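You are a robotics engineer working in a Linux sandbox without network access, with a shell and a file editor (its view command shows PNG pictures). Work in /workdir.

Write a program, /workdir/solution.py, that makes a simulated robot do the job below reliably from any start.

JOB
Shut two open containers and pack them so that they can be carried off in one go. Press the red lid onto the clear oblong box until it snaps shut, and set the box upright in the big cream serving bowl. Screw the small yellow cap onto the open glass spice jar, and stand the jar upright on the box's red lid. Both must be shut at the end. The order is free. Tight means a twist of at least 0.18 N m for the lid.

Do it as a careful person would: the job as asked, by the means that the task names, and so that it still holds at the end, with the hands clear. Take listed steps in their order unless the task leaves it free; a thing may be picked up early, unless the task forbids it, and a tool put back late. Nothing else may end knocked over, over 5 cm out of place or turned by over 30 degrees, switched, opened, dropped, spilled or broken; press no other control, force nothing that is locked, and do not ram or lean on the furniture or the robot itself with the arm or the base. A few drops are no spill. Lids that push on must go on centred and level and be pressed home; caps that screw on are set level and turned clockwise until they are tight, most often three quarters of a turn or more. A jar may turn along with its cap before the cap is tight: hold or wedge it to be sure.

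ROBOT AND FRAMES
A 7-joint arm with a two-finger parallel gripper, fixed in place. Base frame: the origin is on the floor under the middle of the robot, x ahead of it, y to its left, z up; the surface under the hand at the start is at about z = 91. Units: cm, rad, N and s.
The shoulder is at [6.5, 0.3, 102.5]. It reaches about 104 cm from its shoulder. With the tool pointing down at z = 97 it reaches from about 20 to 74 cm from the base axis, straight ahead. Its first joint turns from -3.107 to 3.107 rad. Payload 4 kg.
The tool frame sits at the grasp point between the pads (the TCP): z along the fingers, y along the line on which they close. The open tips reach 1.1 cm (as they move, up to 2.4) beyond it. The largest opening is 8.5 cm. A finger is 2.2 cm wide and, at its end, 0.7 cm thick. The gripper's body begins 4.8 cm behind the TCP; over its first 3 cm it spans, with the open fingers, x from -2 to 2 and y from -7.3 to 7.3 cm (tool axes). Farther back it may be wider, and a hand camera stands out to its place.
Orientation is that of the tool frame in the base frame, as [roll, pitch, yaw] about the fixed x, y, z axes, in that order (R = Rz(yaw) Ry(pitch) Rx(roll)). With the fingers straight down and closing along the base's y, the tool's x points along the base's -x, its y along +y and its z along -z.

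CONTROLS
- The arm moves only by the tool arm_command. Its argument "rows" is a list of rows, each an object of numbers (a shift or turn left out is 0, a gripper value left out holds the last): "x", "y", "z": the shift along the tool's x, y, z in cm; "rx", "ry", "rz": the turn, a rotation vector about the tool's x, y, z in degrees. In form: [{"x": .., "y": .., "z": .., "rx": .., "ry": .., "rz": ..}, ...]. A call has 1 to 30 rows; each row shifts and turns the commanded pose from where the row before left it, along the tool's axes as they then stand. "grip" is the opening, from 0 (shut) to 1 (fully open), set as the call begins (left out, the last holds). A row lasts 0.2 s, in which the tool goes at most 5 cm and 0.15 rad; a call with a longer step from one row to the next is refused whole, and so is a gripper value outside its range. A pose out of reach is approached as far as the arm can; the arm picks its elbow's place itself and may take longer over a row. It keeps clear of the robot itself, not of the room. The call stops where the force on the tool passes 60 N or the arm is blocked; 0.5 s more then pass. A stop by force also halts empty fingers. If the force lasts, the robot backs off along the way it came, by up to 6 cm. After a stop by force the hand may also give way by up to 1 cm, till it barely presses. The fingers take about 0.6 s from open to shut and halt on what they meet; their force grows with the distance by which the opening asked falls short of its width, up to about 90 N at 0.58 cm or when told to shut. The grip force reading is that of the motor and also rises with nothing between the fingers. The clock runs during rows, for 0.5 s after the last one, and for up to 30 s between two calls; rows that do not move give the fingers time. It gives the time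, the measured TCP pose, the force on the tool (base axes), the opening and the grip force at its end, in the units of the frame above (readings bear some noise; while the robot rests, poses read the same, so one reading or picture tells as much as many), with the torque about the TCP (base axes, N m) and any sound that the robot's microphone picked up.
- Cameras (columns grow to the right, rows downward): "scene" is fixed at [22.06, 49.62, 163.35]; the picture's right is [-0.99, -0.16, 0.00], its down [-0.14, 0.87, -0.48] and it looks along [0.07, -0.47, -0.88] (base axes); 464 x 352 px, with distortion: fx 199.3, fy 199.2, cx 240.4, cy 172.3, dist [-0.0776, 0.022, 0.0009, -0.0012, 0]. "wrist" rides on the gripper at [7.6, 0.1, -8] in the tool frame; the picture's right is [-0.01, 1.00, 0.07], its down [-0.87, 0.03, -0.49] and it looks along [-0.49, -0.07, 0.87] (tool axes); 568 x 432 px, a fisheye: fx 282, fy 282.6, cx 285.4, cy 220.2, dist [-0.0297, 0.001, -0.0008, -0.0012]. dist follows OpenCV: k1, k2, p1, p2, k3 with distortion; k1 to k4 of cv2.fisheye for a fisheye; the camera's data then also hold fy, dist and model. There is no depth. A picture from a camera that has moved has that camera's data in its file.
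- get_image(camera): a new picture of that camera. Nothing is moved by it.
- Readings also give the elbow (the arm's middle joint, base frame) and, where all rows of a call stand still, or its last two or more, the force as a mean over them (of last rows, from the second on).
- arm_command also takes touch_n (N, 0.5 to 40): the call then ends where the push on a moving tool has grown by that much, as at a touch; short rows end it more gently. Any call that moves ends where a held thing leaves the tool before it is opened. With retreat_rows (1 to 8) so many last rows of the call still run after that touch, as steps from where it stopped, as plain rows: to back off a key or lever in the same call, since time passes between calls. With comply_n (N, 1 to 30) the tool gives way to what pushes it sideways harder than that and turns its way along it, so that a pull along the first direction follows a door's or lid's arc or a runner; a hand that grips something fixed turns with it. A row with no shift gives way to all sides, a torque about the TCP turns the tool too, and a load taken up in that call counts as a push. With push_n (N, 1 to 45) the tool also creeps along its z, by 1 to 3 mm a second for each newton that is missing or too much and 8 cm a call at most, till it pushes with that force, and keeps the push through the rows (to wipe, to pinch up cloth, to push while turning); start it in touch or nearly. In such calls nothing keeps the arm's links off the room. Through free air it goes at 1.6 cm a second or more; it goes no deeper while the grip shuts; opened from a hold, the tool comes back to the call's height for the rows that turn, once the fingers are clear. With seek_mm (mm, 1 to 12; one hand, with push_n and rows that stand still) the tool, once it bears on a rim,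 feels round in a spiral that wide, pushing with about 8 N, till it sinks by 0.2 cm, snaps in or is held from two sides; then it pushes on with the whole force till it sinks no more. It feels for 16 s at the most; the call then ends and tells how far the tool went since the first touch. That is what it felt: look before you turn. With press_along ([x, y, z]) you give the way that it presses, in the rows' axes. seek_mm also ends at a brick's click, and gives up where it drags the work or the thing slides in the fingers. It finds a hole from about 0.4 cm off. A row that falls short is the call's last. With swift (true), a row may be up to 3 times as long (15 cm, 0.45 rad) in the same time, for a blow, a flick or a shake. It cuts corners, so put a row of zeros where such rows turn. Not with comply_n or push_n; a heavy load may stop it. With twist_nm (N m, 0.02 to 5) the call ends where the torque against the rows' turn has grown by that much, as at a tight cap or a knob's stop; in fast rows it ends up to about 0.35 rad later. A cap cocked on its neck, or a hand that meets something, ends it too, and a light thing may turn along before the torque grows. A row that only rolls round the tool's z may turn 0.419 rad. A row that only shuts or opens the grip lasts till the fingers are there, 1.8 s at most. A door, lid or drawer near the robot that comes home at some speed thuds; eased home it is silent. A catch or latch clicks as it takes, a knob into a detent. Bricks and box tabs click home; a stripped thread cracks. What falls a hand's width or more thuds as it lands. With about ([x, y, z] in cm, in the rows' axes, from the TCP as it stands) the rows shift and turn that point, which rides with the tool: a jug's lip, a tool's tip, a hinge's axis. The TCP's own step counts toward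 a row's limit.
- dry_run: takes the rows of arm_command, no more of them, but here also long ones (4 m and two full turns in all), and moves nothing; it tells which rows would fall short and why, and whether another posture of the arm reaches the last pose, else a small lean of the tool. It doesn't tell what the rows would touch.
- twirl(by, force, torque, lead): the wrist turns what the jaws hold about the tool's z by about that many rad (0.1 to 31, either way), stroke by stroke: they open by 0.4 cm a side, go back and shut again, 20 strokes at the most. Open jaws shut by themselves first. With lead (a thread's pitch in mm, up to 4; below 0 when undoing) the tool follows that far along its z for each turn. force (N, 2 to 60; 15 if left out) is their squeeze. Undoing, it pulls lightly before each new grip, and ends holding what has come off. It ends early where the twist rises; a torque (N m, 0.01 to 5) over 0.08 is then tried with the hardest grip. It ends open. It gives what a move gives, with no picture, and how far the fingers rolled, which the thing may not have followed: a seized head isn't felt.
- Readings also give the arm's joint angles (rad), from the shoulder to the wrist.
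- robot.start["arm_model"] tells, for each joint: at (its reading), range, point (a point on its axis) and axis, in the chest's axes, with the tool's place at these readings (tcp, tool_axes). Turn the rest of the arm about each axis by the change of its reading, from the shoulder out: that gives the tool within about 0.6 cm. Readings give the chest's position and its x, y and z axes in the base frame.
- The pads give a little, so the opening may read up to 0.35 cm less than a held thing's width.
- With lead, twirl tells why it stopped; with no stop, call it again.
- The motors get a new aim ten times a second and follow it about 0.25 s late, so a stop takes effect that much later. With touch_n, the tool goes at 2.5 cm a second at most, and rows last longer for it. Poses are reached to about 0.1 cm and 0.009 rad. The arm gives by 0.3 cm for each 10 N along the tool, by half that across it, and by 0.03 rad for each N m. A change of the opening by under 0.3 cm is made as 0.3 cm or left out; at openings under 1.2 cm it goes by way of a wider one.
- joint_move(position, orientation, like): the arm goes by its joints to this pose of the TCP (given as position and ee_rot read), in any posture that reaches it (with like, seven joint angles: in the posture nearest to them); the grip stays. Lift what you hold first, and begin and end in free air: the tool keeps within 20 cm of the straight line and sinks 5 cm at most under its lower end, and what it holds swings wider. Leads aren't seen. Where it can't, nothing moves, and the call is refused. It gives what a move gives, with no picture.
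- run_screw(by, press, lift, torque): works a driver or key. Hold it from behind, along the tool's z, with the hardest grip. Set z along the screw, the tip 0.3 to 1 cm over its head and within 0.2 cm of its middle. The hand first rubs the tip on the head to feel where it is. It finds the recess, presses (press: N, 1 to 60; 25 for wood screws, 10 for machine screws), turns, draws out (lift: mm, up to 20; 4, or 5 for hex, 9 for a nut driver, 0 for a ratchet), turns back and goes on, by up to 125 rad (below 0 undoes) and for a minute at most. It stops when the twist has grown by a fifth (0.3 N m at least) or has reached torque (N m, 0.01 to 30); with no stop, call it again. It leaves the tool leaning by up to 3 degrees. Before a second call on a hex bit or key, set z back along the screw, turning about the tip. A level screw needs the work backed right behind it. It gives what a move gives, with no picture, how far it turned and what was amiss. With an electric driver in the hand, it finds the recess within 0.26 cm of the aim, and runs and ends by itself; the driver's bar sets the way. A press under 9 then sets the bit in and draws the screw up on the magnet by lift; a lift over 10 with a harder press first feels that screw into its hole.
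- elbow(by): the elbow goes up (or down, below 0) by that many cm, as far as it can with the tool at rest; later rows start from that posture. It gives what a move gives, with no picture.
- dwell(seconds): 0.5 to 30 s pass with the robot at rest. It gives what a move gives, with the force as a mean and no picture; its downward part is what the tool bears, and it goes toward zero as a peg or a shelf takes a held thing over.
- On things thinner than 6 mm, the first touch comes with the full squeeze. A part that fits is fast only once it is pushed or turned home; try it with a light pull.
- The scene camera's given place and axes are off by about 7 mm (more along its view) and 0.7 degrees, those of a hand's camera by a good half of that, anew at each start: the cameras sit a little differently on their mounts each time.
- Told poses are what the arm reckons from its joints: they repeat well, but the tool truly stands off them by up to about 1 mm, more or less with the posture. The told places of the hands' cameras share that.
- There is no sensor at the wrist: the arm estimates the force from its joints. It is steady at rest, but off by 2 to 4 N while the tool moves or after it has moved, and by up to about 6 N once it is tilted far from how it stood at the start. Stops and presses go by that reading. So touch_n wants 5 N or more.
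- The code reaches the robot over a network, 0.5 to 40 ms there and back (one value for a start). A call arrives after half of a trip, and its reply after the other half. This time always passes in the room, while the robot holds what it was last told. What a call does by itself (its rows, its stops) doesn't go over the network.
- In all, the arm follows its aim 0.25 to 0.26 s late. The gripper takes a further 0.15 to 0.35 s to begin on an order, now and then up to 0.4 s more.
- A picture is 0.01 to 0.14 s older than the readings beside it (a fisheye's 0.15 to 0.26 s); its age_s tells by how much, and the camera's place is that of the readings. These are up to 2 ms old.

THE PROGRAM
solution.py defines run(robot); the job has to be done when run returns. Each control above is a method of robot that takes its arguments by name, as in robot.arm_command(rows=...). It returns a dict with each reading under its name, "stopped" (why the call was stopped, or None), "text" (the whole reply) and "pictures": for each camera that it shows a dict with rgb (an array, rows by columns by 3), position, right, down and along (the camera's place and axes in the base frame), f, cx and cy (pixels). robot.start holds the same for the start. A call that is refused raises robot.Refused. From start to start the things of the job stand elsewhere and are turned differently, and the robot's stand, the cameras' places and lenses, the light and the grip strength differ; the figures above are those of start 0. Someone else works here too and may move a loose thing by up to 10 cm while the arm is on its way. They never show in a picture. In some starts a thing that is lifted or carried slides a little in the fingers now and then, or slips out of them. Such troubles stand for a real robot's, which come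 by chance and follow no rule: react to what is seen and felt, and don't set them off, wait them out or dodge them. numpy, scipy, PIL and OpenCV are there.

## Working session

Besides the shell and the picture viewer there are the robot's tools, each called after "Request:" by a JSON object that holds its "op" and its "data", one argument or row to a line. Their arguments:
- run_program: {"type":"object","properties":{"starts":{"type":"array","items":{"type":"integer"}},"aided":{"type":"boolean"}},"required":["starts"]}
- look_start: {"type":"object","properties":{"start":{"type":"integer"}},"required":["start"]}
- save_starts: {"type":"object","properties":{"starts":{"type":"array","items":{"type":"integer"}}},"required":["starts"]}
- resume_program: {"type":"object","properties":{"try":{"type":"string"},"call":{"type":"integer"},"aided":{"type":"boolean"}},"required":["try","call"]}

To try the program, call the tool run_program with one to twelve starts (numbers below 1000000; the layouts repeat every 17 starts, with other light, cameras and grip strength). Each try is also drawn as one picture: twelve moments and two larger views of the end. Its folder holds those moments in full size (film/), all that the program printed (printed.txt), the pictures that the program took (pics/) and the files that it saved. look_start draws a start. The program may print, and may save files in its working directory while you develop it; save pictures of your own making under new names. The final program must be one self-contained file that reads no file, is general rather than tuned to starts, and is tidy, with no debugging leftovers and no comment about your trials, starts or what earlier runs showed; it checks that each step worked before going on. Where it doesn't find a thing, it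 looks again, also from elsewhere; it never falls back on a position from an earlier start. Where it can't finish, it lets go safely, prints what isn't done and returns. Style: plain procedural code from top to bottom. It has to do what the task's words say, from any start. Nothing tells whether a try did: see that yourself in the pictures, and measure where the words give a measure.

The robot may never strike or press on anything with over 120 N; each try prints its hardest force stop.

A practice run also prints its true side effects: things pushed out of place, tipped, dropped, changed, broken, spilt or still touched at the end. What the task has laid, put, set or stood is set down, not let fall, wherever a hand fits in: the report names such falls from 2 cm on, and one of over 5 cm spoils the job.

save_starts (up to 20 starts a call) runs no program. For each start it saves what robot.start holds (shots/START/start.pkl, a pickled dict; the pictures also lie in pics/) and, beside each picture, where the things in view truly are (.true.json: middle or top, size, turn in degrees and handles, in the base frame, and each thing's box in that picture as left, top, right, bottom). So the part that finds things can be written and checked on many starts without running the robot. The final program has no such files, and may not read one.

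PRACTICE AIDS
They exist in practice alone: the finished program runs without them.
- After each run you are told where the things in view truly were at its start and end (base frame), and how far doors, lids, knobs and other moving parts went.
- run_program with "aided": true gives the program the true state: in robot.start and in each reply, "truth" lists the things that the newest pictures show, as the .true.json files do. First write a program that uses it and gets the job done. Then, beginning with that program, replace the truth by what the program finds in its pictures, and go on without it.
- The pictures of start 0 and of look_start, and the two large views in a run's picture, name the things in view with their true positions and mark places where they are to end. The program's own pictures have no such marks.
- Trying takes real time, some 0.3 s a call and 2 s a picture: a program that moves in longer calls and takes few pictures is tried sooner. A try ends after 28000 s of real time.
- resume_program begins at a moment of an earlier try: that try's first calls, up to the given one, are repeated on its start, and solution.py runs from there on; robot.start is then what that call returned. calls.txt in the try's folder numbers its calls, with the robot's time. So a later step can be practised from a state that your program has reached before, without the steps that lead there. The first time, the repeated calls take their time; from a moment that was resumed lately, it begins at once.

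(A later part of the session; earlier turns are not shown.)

```bash
cd /workdir && cat src/2_vision.py; cat dev/hook.py; cat dev/build.sh
```

```text
# ---------------------------------------------------------------- pictures

def camera_of(view, mount=None):
    """The hand camera's place and axes, corrected for how it truly sits on its bracket."""
    mount = world["mount"] if mount is None else mount
    eye = view["eye"] + view["tool"] @ mount[:3]
    return eye, turned(mount[3:], 1.0) @ view["axes"]


def project(view, points, mount=None):
    eye, axes = camera_of(view, mount)
    q = (points - eye) @ axes.T
    radius = np.hypot(q[..., 0], q[..., 1]) + 1e-9
    angle = np.arctan2(radius, q[..., 2])
    bent = angle * np.polyval(np.r_[view["dist"][3::-1], 1.0], np.minimum(angle, 1.4) ** 2)
    return view["middle"] + view["focal"] * q[..., :2] * (bent / radius)[..., None]


def sample(image, pixels):
    return cv2.remap(image, pixels.astype(np.float32), None, cv2.INTER_LINEAR)


def grown(mask, radius):
    disc = cv2.getStructuringElement(cv2.MORPH_ELLIPSE, (2 * radius + 1, 2 * radius + 1))
    return cv2.dilate(mask.astype(np.uint8), disc) > 0


def shadow(view, points):
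    """True on the pixels that a convex body with these corners covers."""
    mask = np.zeros(view["grey"].shape, np.uint8)
    corners = np.round(8 * project(view, points)).astype(np.int32)
    return cv2.fillConvexPoly(mask, cv2.convexHull(corners), 1, shift=3) > 0


def open_sight(view, tcp, width, load):
    """1 where the picture shows the room; 0 on the hand, on its load and outside the lens circle."""
    rows, columns = view["grey"].shape
    hidden = np.ones((rows, columns), np.uint8)
    cv2.circle(hidden, tuple(int(c) for c in view["middle"]), int(0.49 * columns), 0, -1)
    hidden[[0, -1]] = hidden[:, [0, -1]] = 1
    half, tip = width / 2, tip_reach(width)
    finger = [(1.1, half, tip), (1.1, half + 0.8, tip), (1.1, half + 1.7, tip - 1.5),
              (1.1, half, tip - 4), (1.1, half + 1.9, tip - 4)]
    links = [(1.9, half + 0.2, tip - 3.8), (1.9, half + 3.4, tip - 3.8), (1.9, 0.9, -7), (1.9, 7.4, -7)]
    for part in (finger, links):
        for side in (1, -1):
            corners = np.array([(face * x, side * y, z) for x, y, z in part for face in (1, -1)])
            between = (corners[:, None] + corners[None]).reshape(-1, 3) / 2
            hidden |= shadow(view, tcp + between @ view["tool"].T)
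    if load is not None:
        hidden |= shadow(view, load)
    return (~grown(hidden, 7)).astype(np.float32)


def make_view(picture, tcp, tool, width, load=None):
    rgb = cv2.GaussianBlur(picture["rgb"].astype(np.float32), (0, 0), 0.8) + 8
    red, green, blue = cv2.split(np.log(rgb))
    view = {"eye": np.array(picture["position"], float), "tool": tool,
            "axes": np.array([picture["right"], picture["down"], picture["along"]], float),
            "focal": np.array([picture["f"], picture.get("fy", picture["f"])]),
            "middle": np.array([picture["cx"], picture["cy"]]), "dist": np.array(picture["dist"], float),
            "colour": np.log(rgb), "grey": (red + green + blue) / 3,
            "red": red - green - 0.5 * np.maximum(green - blue, 0)}
    view["open"] = open_sight(view, tcp, width, load)
    plain = (view["open"] > 0) & (view["red"] < 0.3)
    lit = plain & (view["grey"] >= np.percentile(view["grey"][plain], 55))
    view["counter"] = counter = np.median(view["colour"][lit], axis=0)
    warm, yellow = (hue - np.median(hue[lit]) for hue in (red - green, green - blue))
    view["shows"] = {"lid": np.clip((view["red"] - 0.25) / 0.2, 0, 1),
                     "cap": np.clip((yellow - np.maximum(warm, 0) - 0.2) / 0.17, 0, 1) * (warm > -0.12),
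                     "spice": np.clip((warm + yellow - 0.18) / 0.15, 0, 1) * (warm > 0) * (warm < yellow + 0.12)}
    r, g, b = cv2.split(np.exp(view["colour"] - counter))
    view["lid"], view["cap"] = r - g, g - b
    return view


# ---------------------------------------------------------------- finding things

def evidence(kind, view, grid, cell):
    """What speaks for a thing on a level grid, the lie of edges and its colour, and how much each cell counts."""
    pixels = project(view, grid)
    weight, colour = sample(view["open"], pixels), np.zeros(grid.shape[:2])
    if kind in ("lid", "cap"):
        return sample(view["shows"][kind], pixels)[..., None], weight
    if kind == "jar":
        rays = grid - SPICE * UP - view["eye"]
        past_cap = np.linalg.norm(np.cross(things["cap"][:3] - UP - view["eye"], rays), axis=2) / np.linalg.norm(rays, axis=2)
        colour = sample(view["shows"]["spice"], project(view, grid - SPICE * UP)) * (past_cap > 2.6)
    weight *= sample((~grown(view["red"] > 0.4, 6)).astype(np.float32), pixels)
    grey = cv2.GaussianBlur(sample(view["grey"], pixels), (0, 0), 0.8)
    gx, gy = cv2.Sobel(grey, -1, 1, 0), cv2.Sobel(grey, -1, 0, 1)
    edges = np.dstack([gx * gx - gy * gy, 2 * gx * gy]) / (gx * gx + gy * gy + 0.005)[..., None]
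    return np.dstack([cv2.GaussianBlur(edges, (0, 0), 0.24 / cell), colour]), weight


def stencils(kind, yaw, cell):
    """The patterns that a thing's parts leave in its evidence; a perfect match scores 1."""
    a, b, r = SHAPE[kind]
    reach = int((np.hypot(a - r, b - r) + r + 2.6) / cell)
    x, y = np.meshgrid(*[np.arange(-reach, reach + 1) * cell] * 2)
    c, s, _ = heading(yaw)
    x, y = c * x + s * y, c * y - s * x
    u, v = np.abs(x) - (a - r), np.abs(y) - (b - r)
    outside = np.hypot(np.maximum(u, 0), np.maximum(v, 0)) + np.minimum(np.maximum(u, v), 0) - r
    inner, outer = outside < 0, (outside > 1.2) & (outside < 2.4)
    patch = (inner / inner.sum() - outer / outer.sum())[..., None]
    if kind in ("lid", "cap"):
        return [patch]
    ny, nx = np.gradient(outside, cell)
    band = np.exp(-0.5 * (outside / (0.6 * cell)) ** 2)
    sides = [band * ((u > v) == end) * ((x if end else y) * sign > 0) for end in (0, 1) for sign in (1, -1)]
    rims = [np.dstack([nx * nx - ny * ny, 2 * nx * ny, 0 * x]) * (side / side.sum())[..., None]
            for side in ([band] if kind == "bowl" else sides)]
    return rims + [patch * (0, 0, 1)] * (4 if kind == "jar" else 0)


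def search(kind, views, low, high, top, skip=()):
    """The best match for a thing between two corners: its rough pose and its score."""
    cell = {"lid": 0.4, "bowl": 0.4}.get(kind, 0.2)
    level = top - {"lid": 0.7, "cap": 0.6, "bowl": 0}.get(kind, FLANGE)
    border = len(stencils(kind, 0, cell)[0]) // 2
    xs, ys = (np.arange(low[i] - border * cell, high[i] + border * cell, cell) for i in (0, 1))
    grid = np.dstack(np.meshgrid(xs, ys, [level]))
    total, count = 0, 0
    for view in views:
        found, weight = evidence(kind, view, grid, cell)
        ray = view["eye"] - grid
        weight = weight * (ray[..., 2] / np.linalg.norm(ray, axis=2)) ** 2
        total, count = total + found * weight[..., None], count + weight[..., None]
    mean = (total / np.maximum(count, min(0.3 * len(views), 1))).astype(np.float32)
    if kind == "box":
        mean /= np.sqrt(cv2.GaussianBlur((mean ** 2).sum(2), (0, 0), 1.5 / cell))[..., None] * 2 + 0.2
    middles = grid[border:-border, border:-border]
    allowed = np.ones(middles.shape[:2], bool)
    for place, radius in skip:
        allowed &= apart(middles, place) > radius
    best, pose = -np.inf, None
    for yaw in np.arange(0, 180, {"box": 3, "lid": 5}.get(kind, 180)):
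        parts = [cv2.matchTemplate(mean, part.astype(np.float32), cv2.TM_CCORR) for part in stencils(kind, yaw, cell)]
        score = np.prod(np.maximum(parts, 0.01), axis=0) ** (1 / len(parts))
        score[~allowed] = -1
        at = np.unravel_index(np.argmax(score), score.shape)
        if score[at] > best:
            best, pose = float(score[at]), upright(middles[at], top, yaw)
    return pose, best


def silhouette(kind, pose, eye):
    """The points of a thing that form its outline from this eye, in its own axes, and their normals."""
    points, normals = ring(kind, 32 if kind in ("cap", "jar") else 96)
    levels = {"lid": [(0.4, 0), (0.12, 0.12), (0, 0.4), (0, SKIRT)],
              "cap": [(0.1, 0), (0, 0.1), (0, HEIGHT["cap"])], "box": [(0, FLANGE)], "jar": [(0, 0.4)]}.get(kind, [(0, 0)])
    rings = [points - inset * normals - depth * UP for inset, depth in levels]
    if kind == "lid":
        tab = (np.abs(points[:, 1:2]) < 2.7)
        rings.append(np.where(tab, points + 0.05 * normals - (SKIRT + TAB) * UP, rings[-1]))
    rings = np.array(rings)
    ray = rings - (eye - pose[:3]) @ axes_of(pose)
    outermost = np.argmax((ray * normals).sum(2) / np.maximum(-ray[..., 2], 0.1), axis=0)
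    return rings[outermost, np.arange(len(points))], normals


def placed(pose, points, normals):
    return pose[:3] + (points + normals * [pose[6], pose[7], 0]) @ axes_of(pose).T


def trace(kind, pose, view, span):
    """Look across the expected outline, up to span to each side, for the true one in a picture."""
    points, normals = silhouette(kind, pose, camera_of(view)[0])
    expected = project(view, placed(pose, points, normals))
    outward = (project(view, placed(pose, points + 0.1 * normals, normals)) - expected) / 0.1
    along = project(view, placed(pose, points + 0.1 * np.cross(UP, normals), normals)) - expected
    across = along[:, ::-1] * [1, -1] / np.linalg.norm(along, axis=1, keepdims=True)
    offsets = np.arange(-span - 0.6, span + 0.61, 0.04)
    lines = expected[:, None] + offsets[None, :, None] * outward[:, None]
    image = view[{"lid": "lid", "cap": "cap", "bowl": "colour"}.get(kind, "grey")]
    spread = (-3, -2, -1, 0, 1, 2, 3) if kind in ("box", "bowl") else (-1, 0, 1)
    profile = np.mean([sample(image, lines + k * along[:, None]) for k in spread], axis=0)
    profile = cv2.GaussianBlur(profile, (21, 1), 2.2)
    slope = np.gradient(profile, 0.04, axis=1)
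    if kind == "bowl":
        strength, least = np.linalg.norm(slope, axis=2), 0.2
    elif kind in ("box", "jar"):
        strength, least = np.gradient(slope, 0.04, axis=1) * (-1 if kind == "box" else 1), 0.4
    else:
        strength, least = -slope, 0.2
    near = np.exp(-0.5 * (offsets / span) ** 2) * (np.abs(offsets) <= span)
    crest = (strength >= np.roll(strength, 1, axis=1)) & (strength >= np.roll(strength, -1, axis=1))
    peak = np.clip(np.argmax(strength * crest * near, axis=1), 1, len(offsets) - 2)
    before, at, after = (strength[np.arange(len(peak)), peak + k] for k in (-1, 0, 1))
    shift = offsets[peak] + 0.02 * (after - before) / np.maximum(2 * at - before - after, 1e-6)
    seen = expected + shift[:, None] * outward
    visible = sample(view["open"], expected[None])[0] > 0.99
    good = visible & (at > least) & (near[peak] > 0)
    good[good] &= sample(view["open"], np.clip(seen, -9, 9999)[None])[0][good] > 0.99
    return {"view": view, "points": points[good], "normals": normals[good], "seen": seen[good],
            "across": across[good], "visible": int(visible.sum())}


def misfit(traced, pose, mount=None):
    pixels = project(traced["view"], placed(pose, traced["points"], traced["normals"]), mount)
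    return ((pixels - traced["seen"]) * traced["across"]).sum(1)


def facing(views, pose):
    """The views that look steeply enough on this place."""
    return [v for v in views if apart(v["eye"], pose) < 0.85 * (v["eye"][2] - pose[2])]


def fit(poses, slack, views, spans=(0.9, 0.5, 0.3), mount_slack=(0,) * 6):
    """Fit the things' outlines, and the camera's mount if it has slack, to the pictures.

    slack tells for each figure of each pose how far it may be off; 0 keeps it fixed.
    Returns the poses, the mount and for each thing the share of its outline that matches.
    """
    kinds = list(poses)
    first = np.concatenate([world["mount"]] + [poses[kind] for kind in kinds])
    scale = np.concatenate([mount_slack] + [slack[kind] for kind in kinds]).astype(float)
    free = scale > 0

    def unpack(steps):
        full = first.copy()
        full[free] += steps * scale[free]
        return dict(zip(kinds, full[6:].reshape(-1, 8))), full[:6]

    def residuals(steps):
        now, mount = unpack(steps)
        errors = np.concatenate([[]] + [misfit(t, now[kind], mount) for kind, t in traces])
        return np.r_[np.sign(errors) * np.sqrt(np.log1p((errors / soft) ** 2)), steps]

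    steps = np.zeros(free.sum())
    for span in spans:
        now, mount = unpack(steps)
        kept, world["mount"], soft = world["mount"], mount, max(0.8, 3 * span)
        traces = [(kind, trace(kind, now[kind], view, span)) for kind in kinds
                  for view in (facing(views, now[kind]) or views)]
        world["mount"] = kept
        steps = least_squares(residuals, steps, diff_step=None, max_nfev=15).x
    now, mount = unpack(steps)
    share = {}
    for kind in kinds:
        own = [t for k, t in traces if k == kind]
        matched = sum((np.abs(misfit(t, now[kind], mount)) < 1.6).sum() for t in own)
        share[kind] = matched / max(sum(t["visible"] for t in own), 12)
    return now, mount, share


def fit_tumbled(kind, near, views):
    """The pose, however tilted, in which the lid or the cap best covers its colour in the pictures, or None."""
    outline = ring(kind, 24)[0]
    parts = [(np.vstack([outline, outline - SKIRT * UP]), [view["shows"][kind] - 0.45 for view in views])]
    if tall[kind] == SHUT_JAR:
        parts.append((np.vstack([1.15 * outline - depth * UP for depth in (SPICE + 0.3, SHUT_JAR)]),
                      [(view["shows"]["spice"] - 0.15) * (1 - view["shows"]["cap"]) for view in views]))
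    parts = [(points, [gain * view["open"] for gain, view in zip(gains, views)]) for points, gains in parts]

    def top_and_axes(figures):
        axes = Rotation.from_euler("ZYZ", figures[3:], degrees=True).as_matrix()
        return figures[:3] + SKIRT / 2 * axes[:, 2], axes

    def covered(figures, points, gains):
        top, axes = top_and_axes(figures)
        return np.concatenate([gain[shadow(view, top + points @ axes.T)] for view, gain in zip(views, gains)])

    def cost(figures):
        top, axes = top_and_axes(figures)
        sunk = max(world["counter"] - top[2] - (parts[-1][0] @ axes[2]).min(), 0)
        return 500 * sunk - sum(covered(figures, *part).sum() for part in parts)

    bounds = [(x - 4, x + 4) for x in near[:2]] + [(world["counter"], world["counter"] + 20), (-270, 270), (0, 92), (-135, 135)]
    standing = np.r_[near[:3] - SKIRT / 2 * UP, wrap(near[3]), 0, 0]
    best = differential_evolution(cost, bounds, x0=standing, maxiter=80, tol=0.002, polish=False, seed=0).x
    print("   tumbled", kind, best, "%.2f" % covered(best, *parts[0]).mean()) #D
    return pose_from(*top_and_axes(best)) if covered(best, *parts[0]).mean() > 0.25 else None


def bare_counter(view):
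    """1 where the picture shows nothing but the counter, lit or in shadow."""
    change = view["colour"] - view["counter"]
    shade = change.mean(2)
    tint = np.abs(change - shade[..., None]).max(2)
    contrast = cv2.morphologyEx(view["grey"], cv2.MORPH_GRADIENT, np.ones((3, 3), np.uint8))
    smooth = ~grown((shade < -0.9) | (tint > 0.22) | (contrast > 0.12), 13)
    count, patches = cv2.connectedComponents(smooth.astype(np.uint8))
    alike = [n for n in range(1, count) if np.median((shade - 2 * tint)[patches == n]) > -0.5]
    return view["open"] * grown(np.isin(patches, alike), 12)


def map_counter(views):
    """Carve away all space through which bare counter is seen; what is left standing is clutter."""
    grid = np.dstack(np.meshgrid(np.arange(25.0, 96), np.arange(-70.0, 61), [world["counter"]]))
    masks = [bare_counter(view) for view in views]
    layers = []
    for height in range(TALLEST):
        free, sightings = 0, 0
        for view, mask in zip(views, masks):
            pixels = project(view, grid + height * UP)
            free, sightings = free + (sample(mask, pixels) > 0.9), sightings + sample(view["open"], pixels)
        if height == 0:
            agreed = free > np.maximum(0.5 * sightings, 1)
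            first = grid[np.arange(len(grid)), np.argmax(agreed, axis=1)][agreed.any(1)]
            world["edge"] = theilslopes(first[:, 0], first[:, 1], method="joint")[:2]
            world["bare"] = grid[free > 0]
            covered = (free == 0) & (sightings > 0.5) & (from_edge(grid) > 3)
            standing = grown(~grown(~covered, 1), 1)
        standing = standing & (free == 0)
        layers.append(grid[standing] + height * UP)
    clutter = np.vstack(layers[1:])
    for kind, pose in things.items():
        beside = apart(clutter[:, None], shell(kind, pose)).min(1) > (3.0 if kind == "jar" else 1.5)
        clutter = clutter[beside & (outside_of(kind, upright(pose, pose[2], pose[3]), clutter) > 0)]
    world["clutter"] = clutter


import pickle, time, sys, io
np.set_printoptions(precision=2, suppress=True, linewidth=220)
DEV = {"truth": {}, "pics": [], "reply": None}
DEV_NAMES = {"food box": "box", "cumin jar": "jar", "serving bowl": "bowl"}

def dev_truth(reply):
    for t in reply.get("truth") or []:
        if "centre" not in t or "size" not in t: continue
        n = t["name"]
        if n == "lid": n = "lid" if max(t["size"]) > 8 else "cap"
        n = DEV_NAMES.get(n, n)
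        old = DEV["truth"].get(n)
        if old and (n in SHAPE or n in ("salt shaker", "pepper mill")) and apart(np.array(old["centre"]), np.array(t["centre"])) > 1.6 and arm.get("held") not in (n, {"box": "lid", "jar": "cap"}.get(n, "")):
            print("   MOVED", n, old["centre"], old["yaw"], "->", t["centre"], t["yaw"], t["tilt"], "t", DEV["reply"]["t"], "tcp", arm["tcp"])
        if n == arm.get("held"):
            off = (np.array(t["centre"]) - arm["tcp"]) @ arm["tool"]
            if DEV.get("off") is not None and np.linalg.norm(off - DEV["off"]) > 0.22: print("   SLID", n, off - DEV["off"], "tilt", t["tilt"], "t", DEV["reply"]["t"], "w", arm["width"])
            DEV["off"] = off
        if not arm.get("held"): DEV["off"] = None
        DEV["truth"][n] = t

def dev_reply(reply):
    DEV["reply"] = reply
    dev_truth(reply)
    e = dev_extra(reply)
    if any("touch" not in x and "asked" not in x for x in e): print("   !! t", reply["t"], e)

def dev_extra(r):
    return [l[:200] for l in r['text'].split('\n') if l.split(':')[0] not in ('t','position','ee_rot','wrist_force','moment','width','grasp_force','joint angles','elbow','chest position','chest axes',"joints allow a turn about the tool's z of") and not l.startswith(("mean", "stops so"))]

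def dev_start(robot):
    DEV["out"] = sys.stdout; sys.stdout = DEV["log"] = io.StringIO()
    get = robot.get_image
    def get_image(**kw):
        r = get(**kw); dev_truth(r); return r
    robot.get_image = get_image

def dev_picture(picture, load):
    DEV["pics"].append(dict(pic=picture, p=arm["tcp"], R=arm["tool"], w=arm["width"], load=load, truth=dict(DEV["truth"]),
                            things={k: v.copy() for k, v in things.items()}, tall=dict(tall), held=arm["held"], hold=tuple(arm.get("hold") or ()),
                            mount=world["mount"].copy(), counter=world["counter"], t=DEV["reply"]["t"],
                            stack=[f.name for f in __import__("traceback").extract_stack()][-6:-2]))

def dev_unmoved(kind):
    t = DEV["truth"].get(kind)
    return t is not None and apart(np.array(t["centre"]), things[kind]) < 0.7

def dev_pose(tag, kind, pose):
    t = DEV["truth"].get(kind)
    if t is None: print(" #%d" % len(DEV["pics"]), tag, kind, pose); return
    print(" #%d" % len(DEV["pics"]), tag, kind, pose[:3], "err", np.r_[(pose[:3] - [*t["centre"][:2], t["foot_top_z"][1]]) @ turned(UP, pose[3]), wrap(pose[3] - t["yaw"], 180) * (kind in ("lid", "box"))], pose[4:], "tilt", t["tilt"])

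def dev_fit(stage):
    T = DEV["truth"]
    if "lid" in T and "box" in T:
        print("   stage", stage, (np.array(T["lid"]["centre"]) - [*T["box"]["centre"][:2], T["box"]["foot_top_z"][1] - 0.84]) @ axes_of(things["box"]), wrap(T["lid"]["yaw"] - T["box"]["yaw"], 180), T["lid"]["tilt"], "box", T["box"]["centre"], T["box"]["tilt"], arm["width"])

def dev_state(tag):
    r = DEV["reply"]
    near = [(k, t["centre"], t["yaw"], t["tilt"]) for k, t in DEV["truth"].items() if k in SHAPE and apart(np.array(t["centre"]), arm["tcp"]) < 9]
    print(" ", tag, "t", r["t"], arm["tcp"] - [0, 0, world["counter"]], "F", r["wrist_force"], "Mz", r["moment"][2], "w", r["width"], "q7 %.0f" % arm["roll"], *near, (r["stopped"] or "")[:45])

def dev_end():
    sys.stdout = DEV["out"]; text = DEV["log"].getvalue(); open("log.txt", "w").write(text)
    pickle.dump(DEV["pics"], open("views.pkl", "wb"))
    print("\n".join([l[:170] for l in text.split("\n") if any(k in l for k in ("TROUBLE", "MOVED", "SLID", "CHECK", "Done", "Not done"))][:25]))
    print("end t", DEV["reply"]["t"], "pictures", len(DEV["pics"]), "cpu %.0f" % time.process_time())

dev_run = run
def run(robot):
    dev_start(robot)
    try: dev_run(robot)
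    except SystemExit: print("TROUBLE gave up (dev)")
    finally: dev_end()
#!/bin/sh
cd /workdir
if [ "$1" = final ]; then cat src/*.py | grep -v '#D$' > solution.py; else cat src/*.py dev/hook.py $2 > solution.py; fi
python -m py_compile solution.py && wc -l solution.py
```

```bash
cd /workdir; dev/build.sh dev; wc -l solution.py
```

```text
1483 solution.py
1483 solution.py
```

Request:
{"op": "run_program", "data": {
  "starts": [6,10,4,2],
  "aided": true
}}

```text
start 6: the program ran to its end; ended at 632 s after 300 calls; force stops 0; side effects: none; picture: runs/048_start6/film.png
truly, at the start (base frame, cm): food box middle [60.1, -0.6, 93.2], turned 87.0 degrees; serving bowl top [55.8, -30.0, 91.0], turned -6.0 degrees; cumin jar middle [47.3, 7.7, 95.2], turned 43.0 degrees; lid middle [59.5, 25.9, 92.0], turned -55.0 degrees; serving bowl middle [55.8, -30.0, 95.2], turned -6.0 degrees; lid middle [48.4, -12.1, 91.1], turned -80.0 degrees
truly, at the end (base frame, cm): food box middle [55.6, -30.0, 95.7], turned -29.0 degrees; cumin jar middle [55.7, -29.9, 104.0], turned 153.0 degrees; lid middle [55.7, -30.0, 98.6], turned -29.0 degrees; lid middle [55.8, -30.0, 108.5], turned 121.0 degrees; serving bowl middle [55.8, -30.0, 95.2], turned -6.0 degrees
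truly, parts that move: pepper mill head turns from 0 (shut) to 360 (open) degrees: 0 at the start, 0 to 0 on the way, 0 at the end; citrus press lever turns from 143 (shut) to 0 (open) degrees: -0 at the start, -0 to -0 on the way, -0 at the end
CHECK twist 0.55 stopped in row 14: the torque grew 
Done.
end t 632.2 pictures 57 cpu 40

start 10: the program ran to its end; ended at 633 s after 293 calls; force stops 0; side effects: none; picture: runs/048_start10/film.png
truly, at the start (base frame, cm): food box middle [64.8, -10.9, 93.6], turned 175.0 degrees; serving bowl top [58.4, -37.2, 91.4], turned -97.0 degrees; cumin jar middle [50.2, -4.4, 95.6], turned 64.0 degrees; lid middle [53.7, 17.7, 92.4], turned -64.0 degrees; lid middle [48.6, -18.3, 91.5], turned -56.0 degrees; serving bowl middle [58.4, -37.2, 95.6], turned -97.0 degrees
truly, at the end (base frame, cm): food box middle [58.2, -37.2, 96.1], turned -164.0 degrees; cumin jar middle [58.5, -37.3, 104.4], turned -125.0 degrees; lid middle [58.3, -37.2, 99.0], turned 16.0 degrees; lid middle [58.6, -37.3, 108.9], turned 160.0 degrees; serving bowl middle [58.4, -37.2, 95.6], turned -97.0 degrees; pepper mill head middle [65.3, 7.3, 104.9], turned to 0.0 degrees (shut 0.0, open 360.0); pepper mill middle [65.3, 7.3, 96.6], turned -73.0 degrees
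truly, parts that move: pepper mill head turns from 0 (shut) to 360 (open) degrees: 0 at the start, 0 to 0 on the way, 0 at the end; citrus press lever turns from 143 (shut) to 0 (open) degrees: -0 at the start, -0 to -0 on the way, -0 at the end
CHECK twist 0.55 stopped in row 25: the torque grew 
TROUBLE shut_box the lid slipped out of the fingers
Done.
end t 632.8 pictures 59 cpu 44

start 4: the program ran to its end; ended at 648 s after 303 calls; force stops 0; side effects: none; picture: runs/048_start4/film.png
truly, at the start (base frame, cm): food box middle [60.2, -2.5, 93.8], turned 91.0 degrees; serving bowl top [47.6, -40.4, 91.6], turned 175.0 degrees; cumin jar middle [70.2, -5.9, 95.8], turned 1.0 degrees; lid middle [42.7, 30.0, 92.6], turned -102.0 degrees; pepper mill head middle [66.2, 19.4, 105.1], turned to 0.0 degrees (shut 0.0, open 360.0); pepper mill middle [66.2, 19.4, 96.7], turned -122.0 degrees
truly, at the end (base frame, cm): food box middle [47.5, -40.4, 96.2], turned 135.0 degrees; cumin jar middle [47.7, -40.4, 104.6], turned 138.0 degrees; lid middle [47.5, -40.4, 99.2], turned 135.0 degrees; lid middle [47.7, -40.4, 109.0], turned 64.0 degrees; serving bowl middle [47.6, -40.4, 95.8], turned 175.0 degrees
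truly, parts that move: pepper mill head turns from 0 (shut) to 360 (open) degrees: 0 at the start, 0 to 0 on the way, 0 at the end; citrus press lever turns from 143 (shut) to 0 (open) degrees: -0 at the start, -0 to -0 on the way, -0 at the end
   SLID cap [ 0.09 -0.   -0.21] tilt 0 t 311.2 w 3.93
CHECK twist 0.55 stopped in row 8: the torque grew  
Done.
end t 647.7 pictures 57 cpu 38

start 2: the program ran to its end; ended at 620 s after 282 calls; force stops 0; side effects: none; picture: runs/048_start2/film.png
truly, at the start (base frame, cm): food box middle [53.2, 7.3, 94.3], turned -89.0 degrees; serving bowl top [53.5, -27.3, 92.1], turned -95.0 degrees; cumin jar middle [66.1, -6.3, 96.3], turned -65.0 degrees; lid middle [48.4, 34.8, 93.1], turned -120.0 degrees; serving bowl middle [53.5, -27.3, 96.3], turned -95.0 degrees; lid middle [42.2, -2.1, 92.2], turned -57.0 degrees
truly, at the end (base frame, cm): food box middle [53.4, -27.2, 96.7], turned 152.0 degrees; serving bowl top [53.5, -27.3, 92.1], turned -95.0 degrees; cumin jar middle [53.4, -27.4, 105.1], turned 105.0 degrees; lid middle [53.4, -27.3, 99.6], turned -28.0 degrees; lid middle [53.4, -27.4, 109.5], turned -158.0 degrees; serving bowl middle [53.5, -27.3, 96.3], turned -95.0 degrees; pepper mill head middle [61.0, 18.7, 105.6], turned to 0.0 degrees (shut 0.0, open 360.0)
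truly, parts that move: pepper mill head turns from 0 (shut) to 360 (open) degrees: 0 at the start, 0 to 0 on the way, 0 at the end; citrus press lever turns from 143 (shut) to 0 (open) degrees: -0 at the start, -0 to -0 on the way, -0 at the end
CHECK twist 0.55 stopped in row 3: the torque grew  
Done.
end t 619.5 pictures 57 cpu 44
```

```bash
cd /workdir; cp -r src dev/src_048; for s in 2 4 10; do echo == $s; grep -E "wedg|twist|stroke|touch cap" runs/048_start$s/log.txt | cut -c1-260; done; cat runs/048_start2/printed.txt | tail -5; ls runs/048_start2
```

```text
== 2
  touch cap 1.83 t 120.6 [42.3  -2.08  4.17] F [-0.8, -3.3, 0.0] Mz -0.06 w 0.0 q7 -9 ('cap', [42.2, -2.1, 92.2], -57.0, 0) stopped in row 23: the force on the tool chan
  touch cap 10.65 t 263.6 [62.2  -7.97 12.99] F [-0.3, -2.8, -1.7] Mz 0.04 w 0.0 q7 -2 ('jar', [62.2, -8.0, 96.3], -124.0, 0) ('cap', [62.2, -8.0, 101.0], -117.0, 0) stopped in row 28: the force on the tool chan
  stroke t 286.7 [62.21 -7.99 11.25] F [-1.4, -2.2, 18.7] Mz -0.11 w 3.92 q7 -98 ('jar', [62.2, -8.0, 96.3], -126.0, 1) ('cap', [62.2, -8.0, 100.8], 23.0, 1) 
  stroke t 311.2 [62.16 -8.45 11.3 ] F [-4.4, -6.0, 28.1] Mz 0.03 w 3.84 q7 -98 ('jar', [62.2, -8.5, 96.3], 66.0, 0) ('cap', [62.2, -8.5, 100.7], 162.0, 0) 
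  touch cap 10.36 t 329.1 [62.17 -8.19 12.7 ] F [-0.8, -5.7, -0.3] Mz -0.11 w 0.0 q7 -2 ('jar', [62.1, -8.2, 96.3], 66.0, 0) ('cap', [62.1, -8.2, 100.7], 162.0, 0) stopped in row 30: the force on the tool chan
  touch cap 10.35 t 353.3 [62.23 -8.11 12.69] F [-0.5, -3.6, -0.2] Mz 0.08 w 0.0 q7 -1 ('jar', [62.1, -8.2, 96.3], 66.0, 0) ('cap', [62.1, -8.2, 100.7], 162.0, 0) stopped in row 29: the force on the tool chan
   choose wedging [182.5, 0.1, 172.4, 10.5, 14.5, 4.0, 5.9, 13.2, 11.8, 419.7, 0.4, 425.1]
  wedged t 394.7 [57.53  7.13 10.55] F [-4.7, -2.2, 41.5] Mz -0.03 w 3.88 q7 11 ('box', [53.4, 7.3, 94.5], -89.0, 3) ('jar', [54.4, 7.2, 96.8], 99.0, 39) ('cap', [57.2, 7.3, 100.2], -158.0, 39) 
CHECK twist 0.55 stopped in row 3: the torque grew  
  twisted t 395.7 [57.61  7.09 10.56] F [-4.2, -3.2, -1.6] Mz -0.27 w 3.88 q7 10 ('box', [53.5, 7.3, 94.5], -90.0, 3) ('jar', [54.5, 7.2, 96.8], 99.0, 39) ('cap', [57.3, 7.3, 100.3], -158.0, 39) stopped in row 3: the torque grew by the amou
== 4
  touch cap 1.81 t 117.4 [ 50.81 -14.     4.15] F [-1.0, -2.1, 0.1] Mz 0.11 w 0.0 q7 18 ('cap', [50.8, -14.1, 91.7], -104.0, 0) stopped in row 25: the force on the tool chan
  touch cap 10.64 t 261.8 [ 58.2  -21.23  12.98] F [0.9, -0.2, -0.7] Mz 0.0 w 0.0 q7 14 ('jar', [58.2, -21.2, 95.8], -29.0, 0) ('cap', [58.2, -21.2, 100.5], 166.0, 0) stopped in row 30: the force on the tool chan
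  stroke t 285.1 [ 58.15 -21.3   11.12] F [0.3, -2.0, 19.7] Mz -0.04 w 3.85 q7 -91 ('jar', [58.2, -21.2, 95.8], -30.0, 0) ('cap', [58.2, -21.2, 100.3], -53.0, 0) 
  stroke t 311.2 [ 58.31 -21.32  11.05] F [-0.1, -1.2, 28.9] Mz 0.21 w 3.93 q7 -92 ('jar', [58.3, -21.4, 95.8], 163.0, 0) ('cap', [58.3, -21.4, 100.2], 88.0, 0) 
  touch cap 10.36 t 327.9 [ 58.25 -21.18  12.7 ] F [0.6, -1.1, 0.9] Mz 0.12 w 0.0 q7 3 ('jar', [58.0, -21.1, 95.8], 162.0, 0) ('cap', [58.0, -21.1, 100.2], 87.0, 0) stopped in row 27: the force on the tool chan
  touch cap 10.34 t 351.3 [ 58.01 -21.08  12.68] F [1.3, -0.9, 0.6] Mz 0.13 w 0.0 q7 11 ('jar', [58.0, -21.1, 95.8], 162.0, 0) ('cap', [58.0, -21.1, 100.2], 87.0, 0) stopped in row 27: the force on the tool chan
   choose wedging [665.6, 0.6, 651.5, 13.5, 333.1, 333.1, 320.1, 339.9, 19.0, 771.4, 0.9, 778.5]
  wedged t 392.2 [64.6  -2.62 10.51] F [-0.4, -1.6, 40.0] Mz 0.03 w 3.87 q7 20 ('box', [60.5, -2.5, 94.1], 91.0, 4) ('jar', [61.5, -2.5, 96.3], -161.0, 40) ('cap', [64.4, -2.4, 99.7], 115.0, 40) 
CHECK twist 0.55 stopped in row 8: the torque grew  
  twisted t 395.0 [64.74 -2.44 10.5 ] F [-0.4, -2.3, 1.0] Mz 0.04 w 3.87 q7 16 ('box', [60.6, -2.5, 94.1], 91.0, 5) ('jar', [61.6, -2.4, 96.4], -165.0, 41) ('cap', [64.5, -2.3, 99.7], 112.0, 41) stopped in row 8: the torque grew by the amou
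== 10
  touch cap 1.86 t 122.2 [ 48.59 -18.14   4.2 ] F [3.0, -0.6, 2.1] Mz 0.0 w 0.0 q7 21 ('cap', [48.6, -18.3, 91.5], -56.0, 0) stopped in row 25: the force on the tool chan
  touch cap 10.70 t 221.2 [50.07 -4.44 13.04] F [1.6, 0.7, 2.0] Mz -0.12 w 0.0 q7 -1 ('jar', [50.1, -4.5, 95.6], 64.0, 0) ('cap', [50.1, -4.5, 100.4], -101.0, 0) stopped in row 23: the force on the tool chan
  stroke t 244.2 [50.23 -4.43 11.3 ] F [-1.2, 0.1, 15.1] Mz -0.16 w 3.84 q7 -107 ('jar', [50.3, -4.4, 95.6], 64.0, 0) ('cap', [50.3, -4.4, 100.1], 39.0, 0) 
  stroke t 269.9 [50.49 -4.49 11.46] F [3.7, -1.3, 30.5] Mz 0.0 w 3.92 q7 -105 ('jar', [50.5, -4.6, 95.6], -106.0, 0) ('cap', [50.5, -4.5, 100.1], 179.0, 1) 
  touch cap 10.40 t 289.3 [50.31 -4.46 12.74] F [3.1, 0.5, 1.1] Mz -0.11 w 0.0 q7 -6 ('jar', [50.3, -4.5, 95.6], -106.0, 0) ('cap', [50.3, -4.5, 100.1], 179.0, 0) stopped in row 9: the force on the tool chang
  touch cap 10.38 t 313.7 [50.33 -4.46 12.72] F [2.0, 0.6, 2.3] Mz -0.07 w 0.0 q7 -5 ('jar', [50.3, -4.5, 95.6], -106.0, 0) ('cap', [50.3, -4.5, 100.1], 179.0, 0) stopped in row 27: the force on the tool chan
   choose wedging [1.9, 12.9, 2.4, 0.7, 1.3, 14.0, 1.3, 0.5, 1.1, 14.0, 1.1, 8.5]
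  wedged t 355.7 [65.34 -6.15 10.68] F [-1.1, 3.3, 41.5] Mz -0.32 w 3.87 q7 -74 ('box', [64.8, -10.5, 93.9], 175.0, 4) ('jar', [64.9, -9.5, 96.2], 179.0, 39) ('cap', [65.1, -6.7, 99.6], 110.0, 39) 
CHECK twist 0.55 stopped in row 25: the torque grew 
  twisted t 362.6 [65.25 -6.19 10.65] F [3.2, -0.3, 1.6] Mz -0.29 w 3.87 q7 -94 ('box', [64.9, -10.4, 93.8], 174.0, 3) ('jar', [65.2, -9.5, 96.1], 162.0, 39) ('cap', [65.3, -6.7, 99.6], 81.0, 39) stopped in row 25: the torque grew by the amo
CHECK twist 0.55 stopped in row 3: the torque grew  
Done.
end t 619.5 pictures 57 cpu 44
calls.txt
film
film.png
log.txt
pics
printed.txt
solution.py
views.pkl
```

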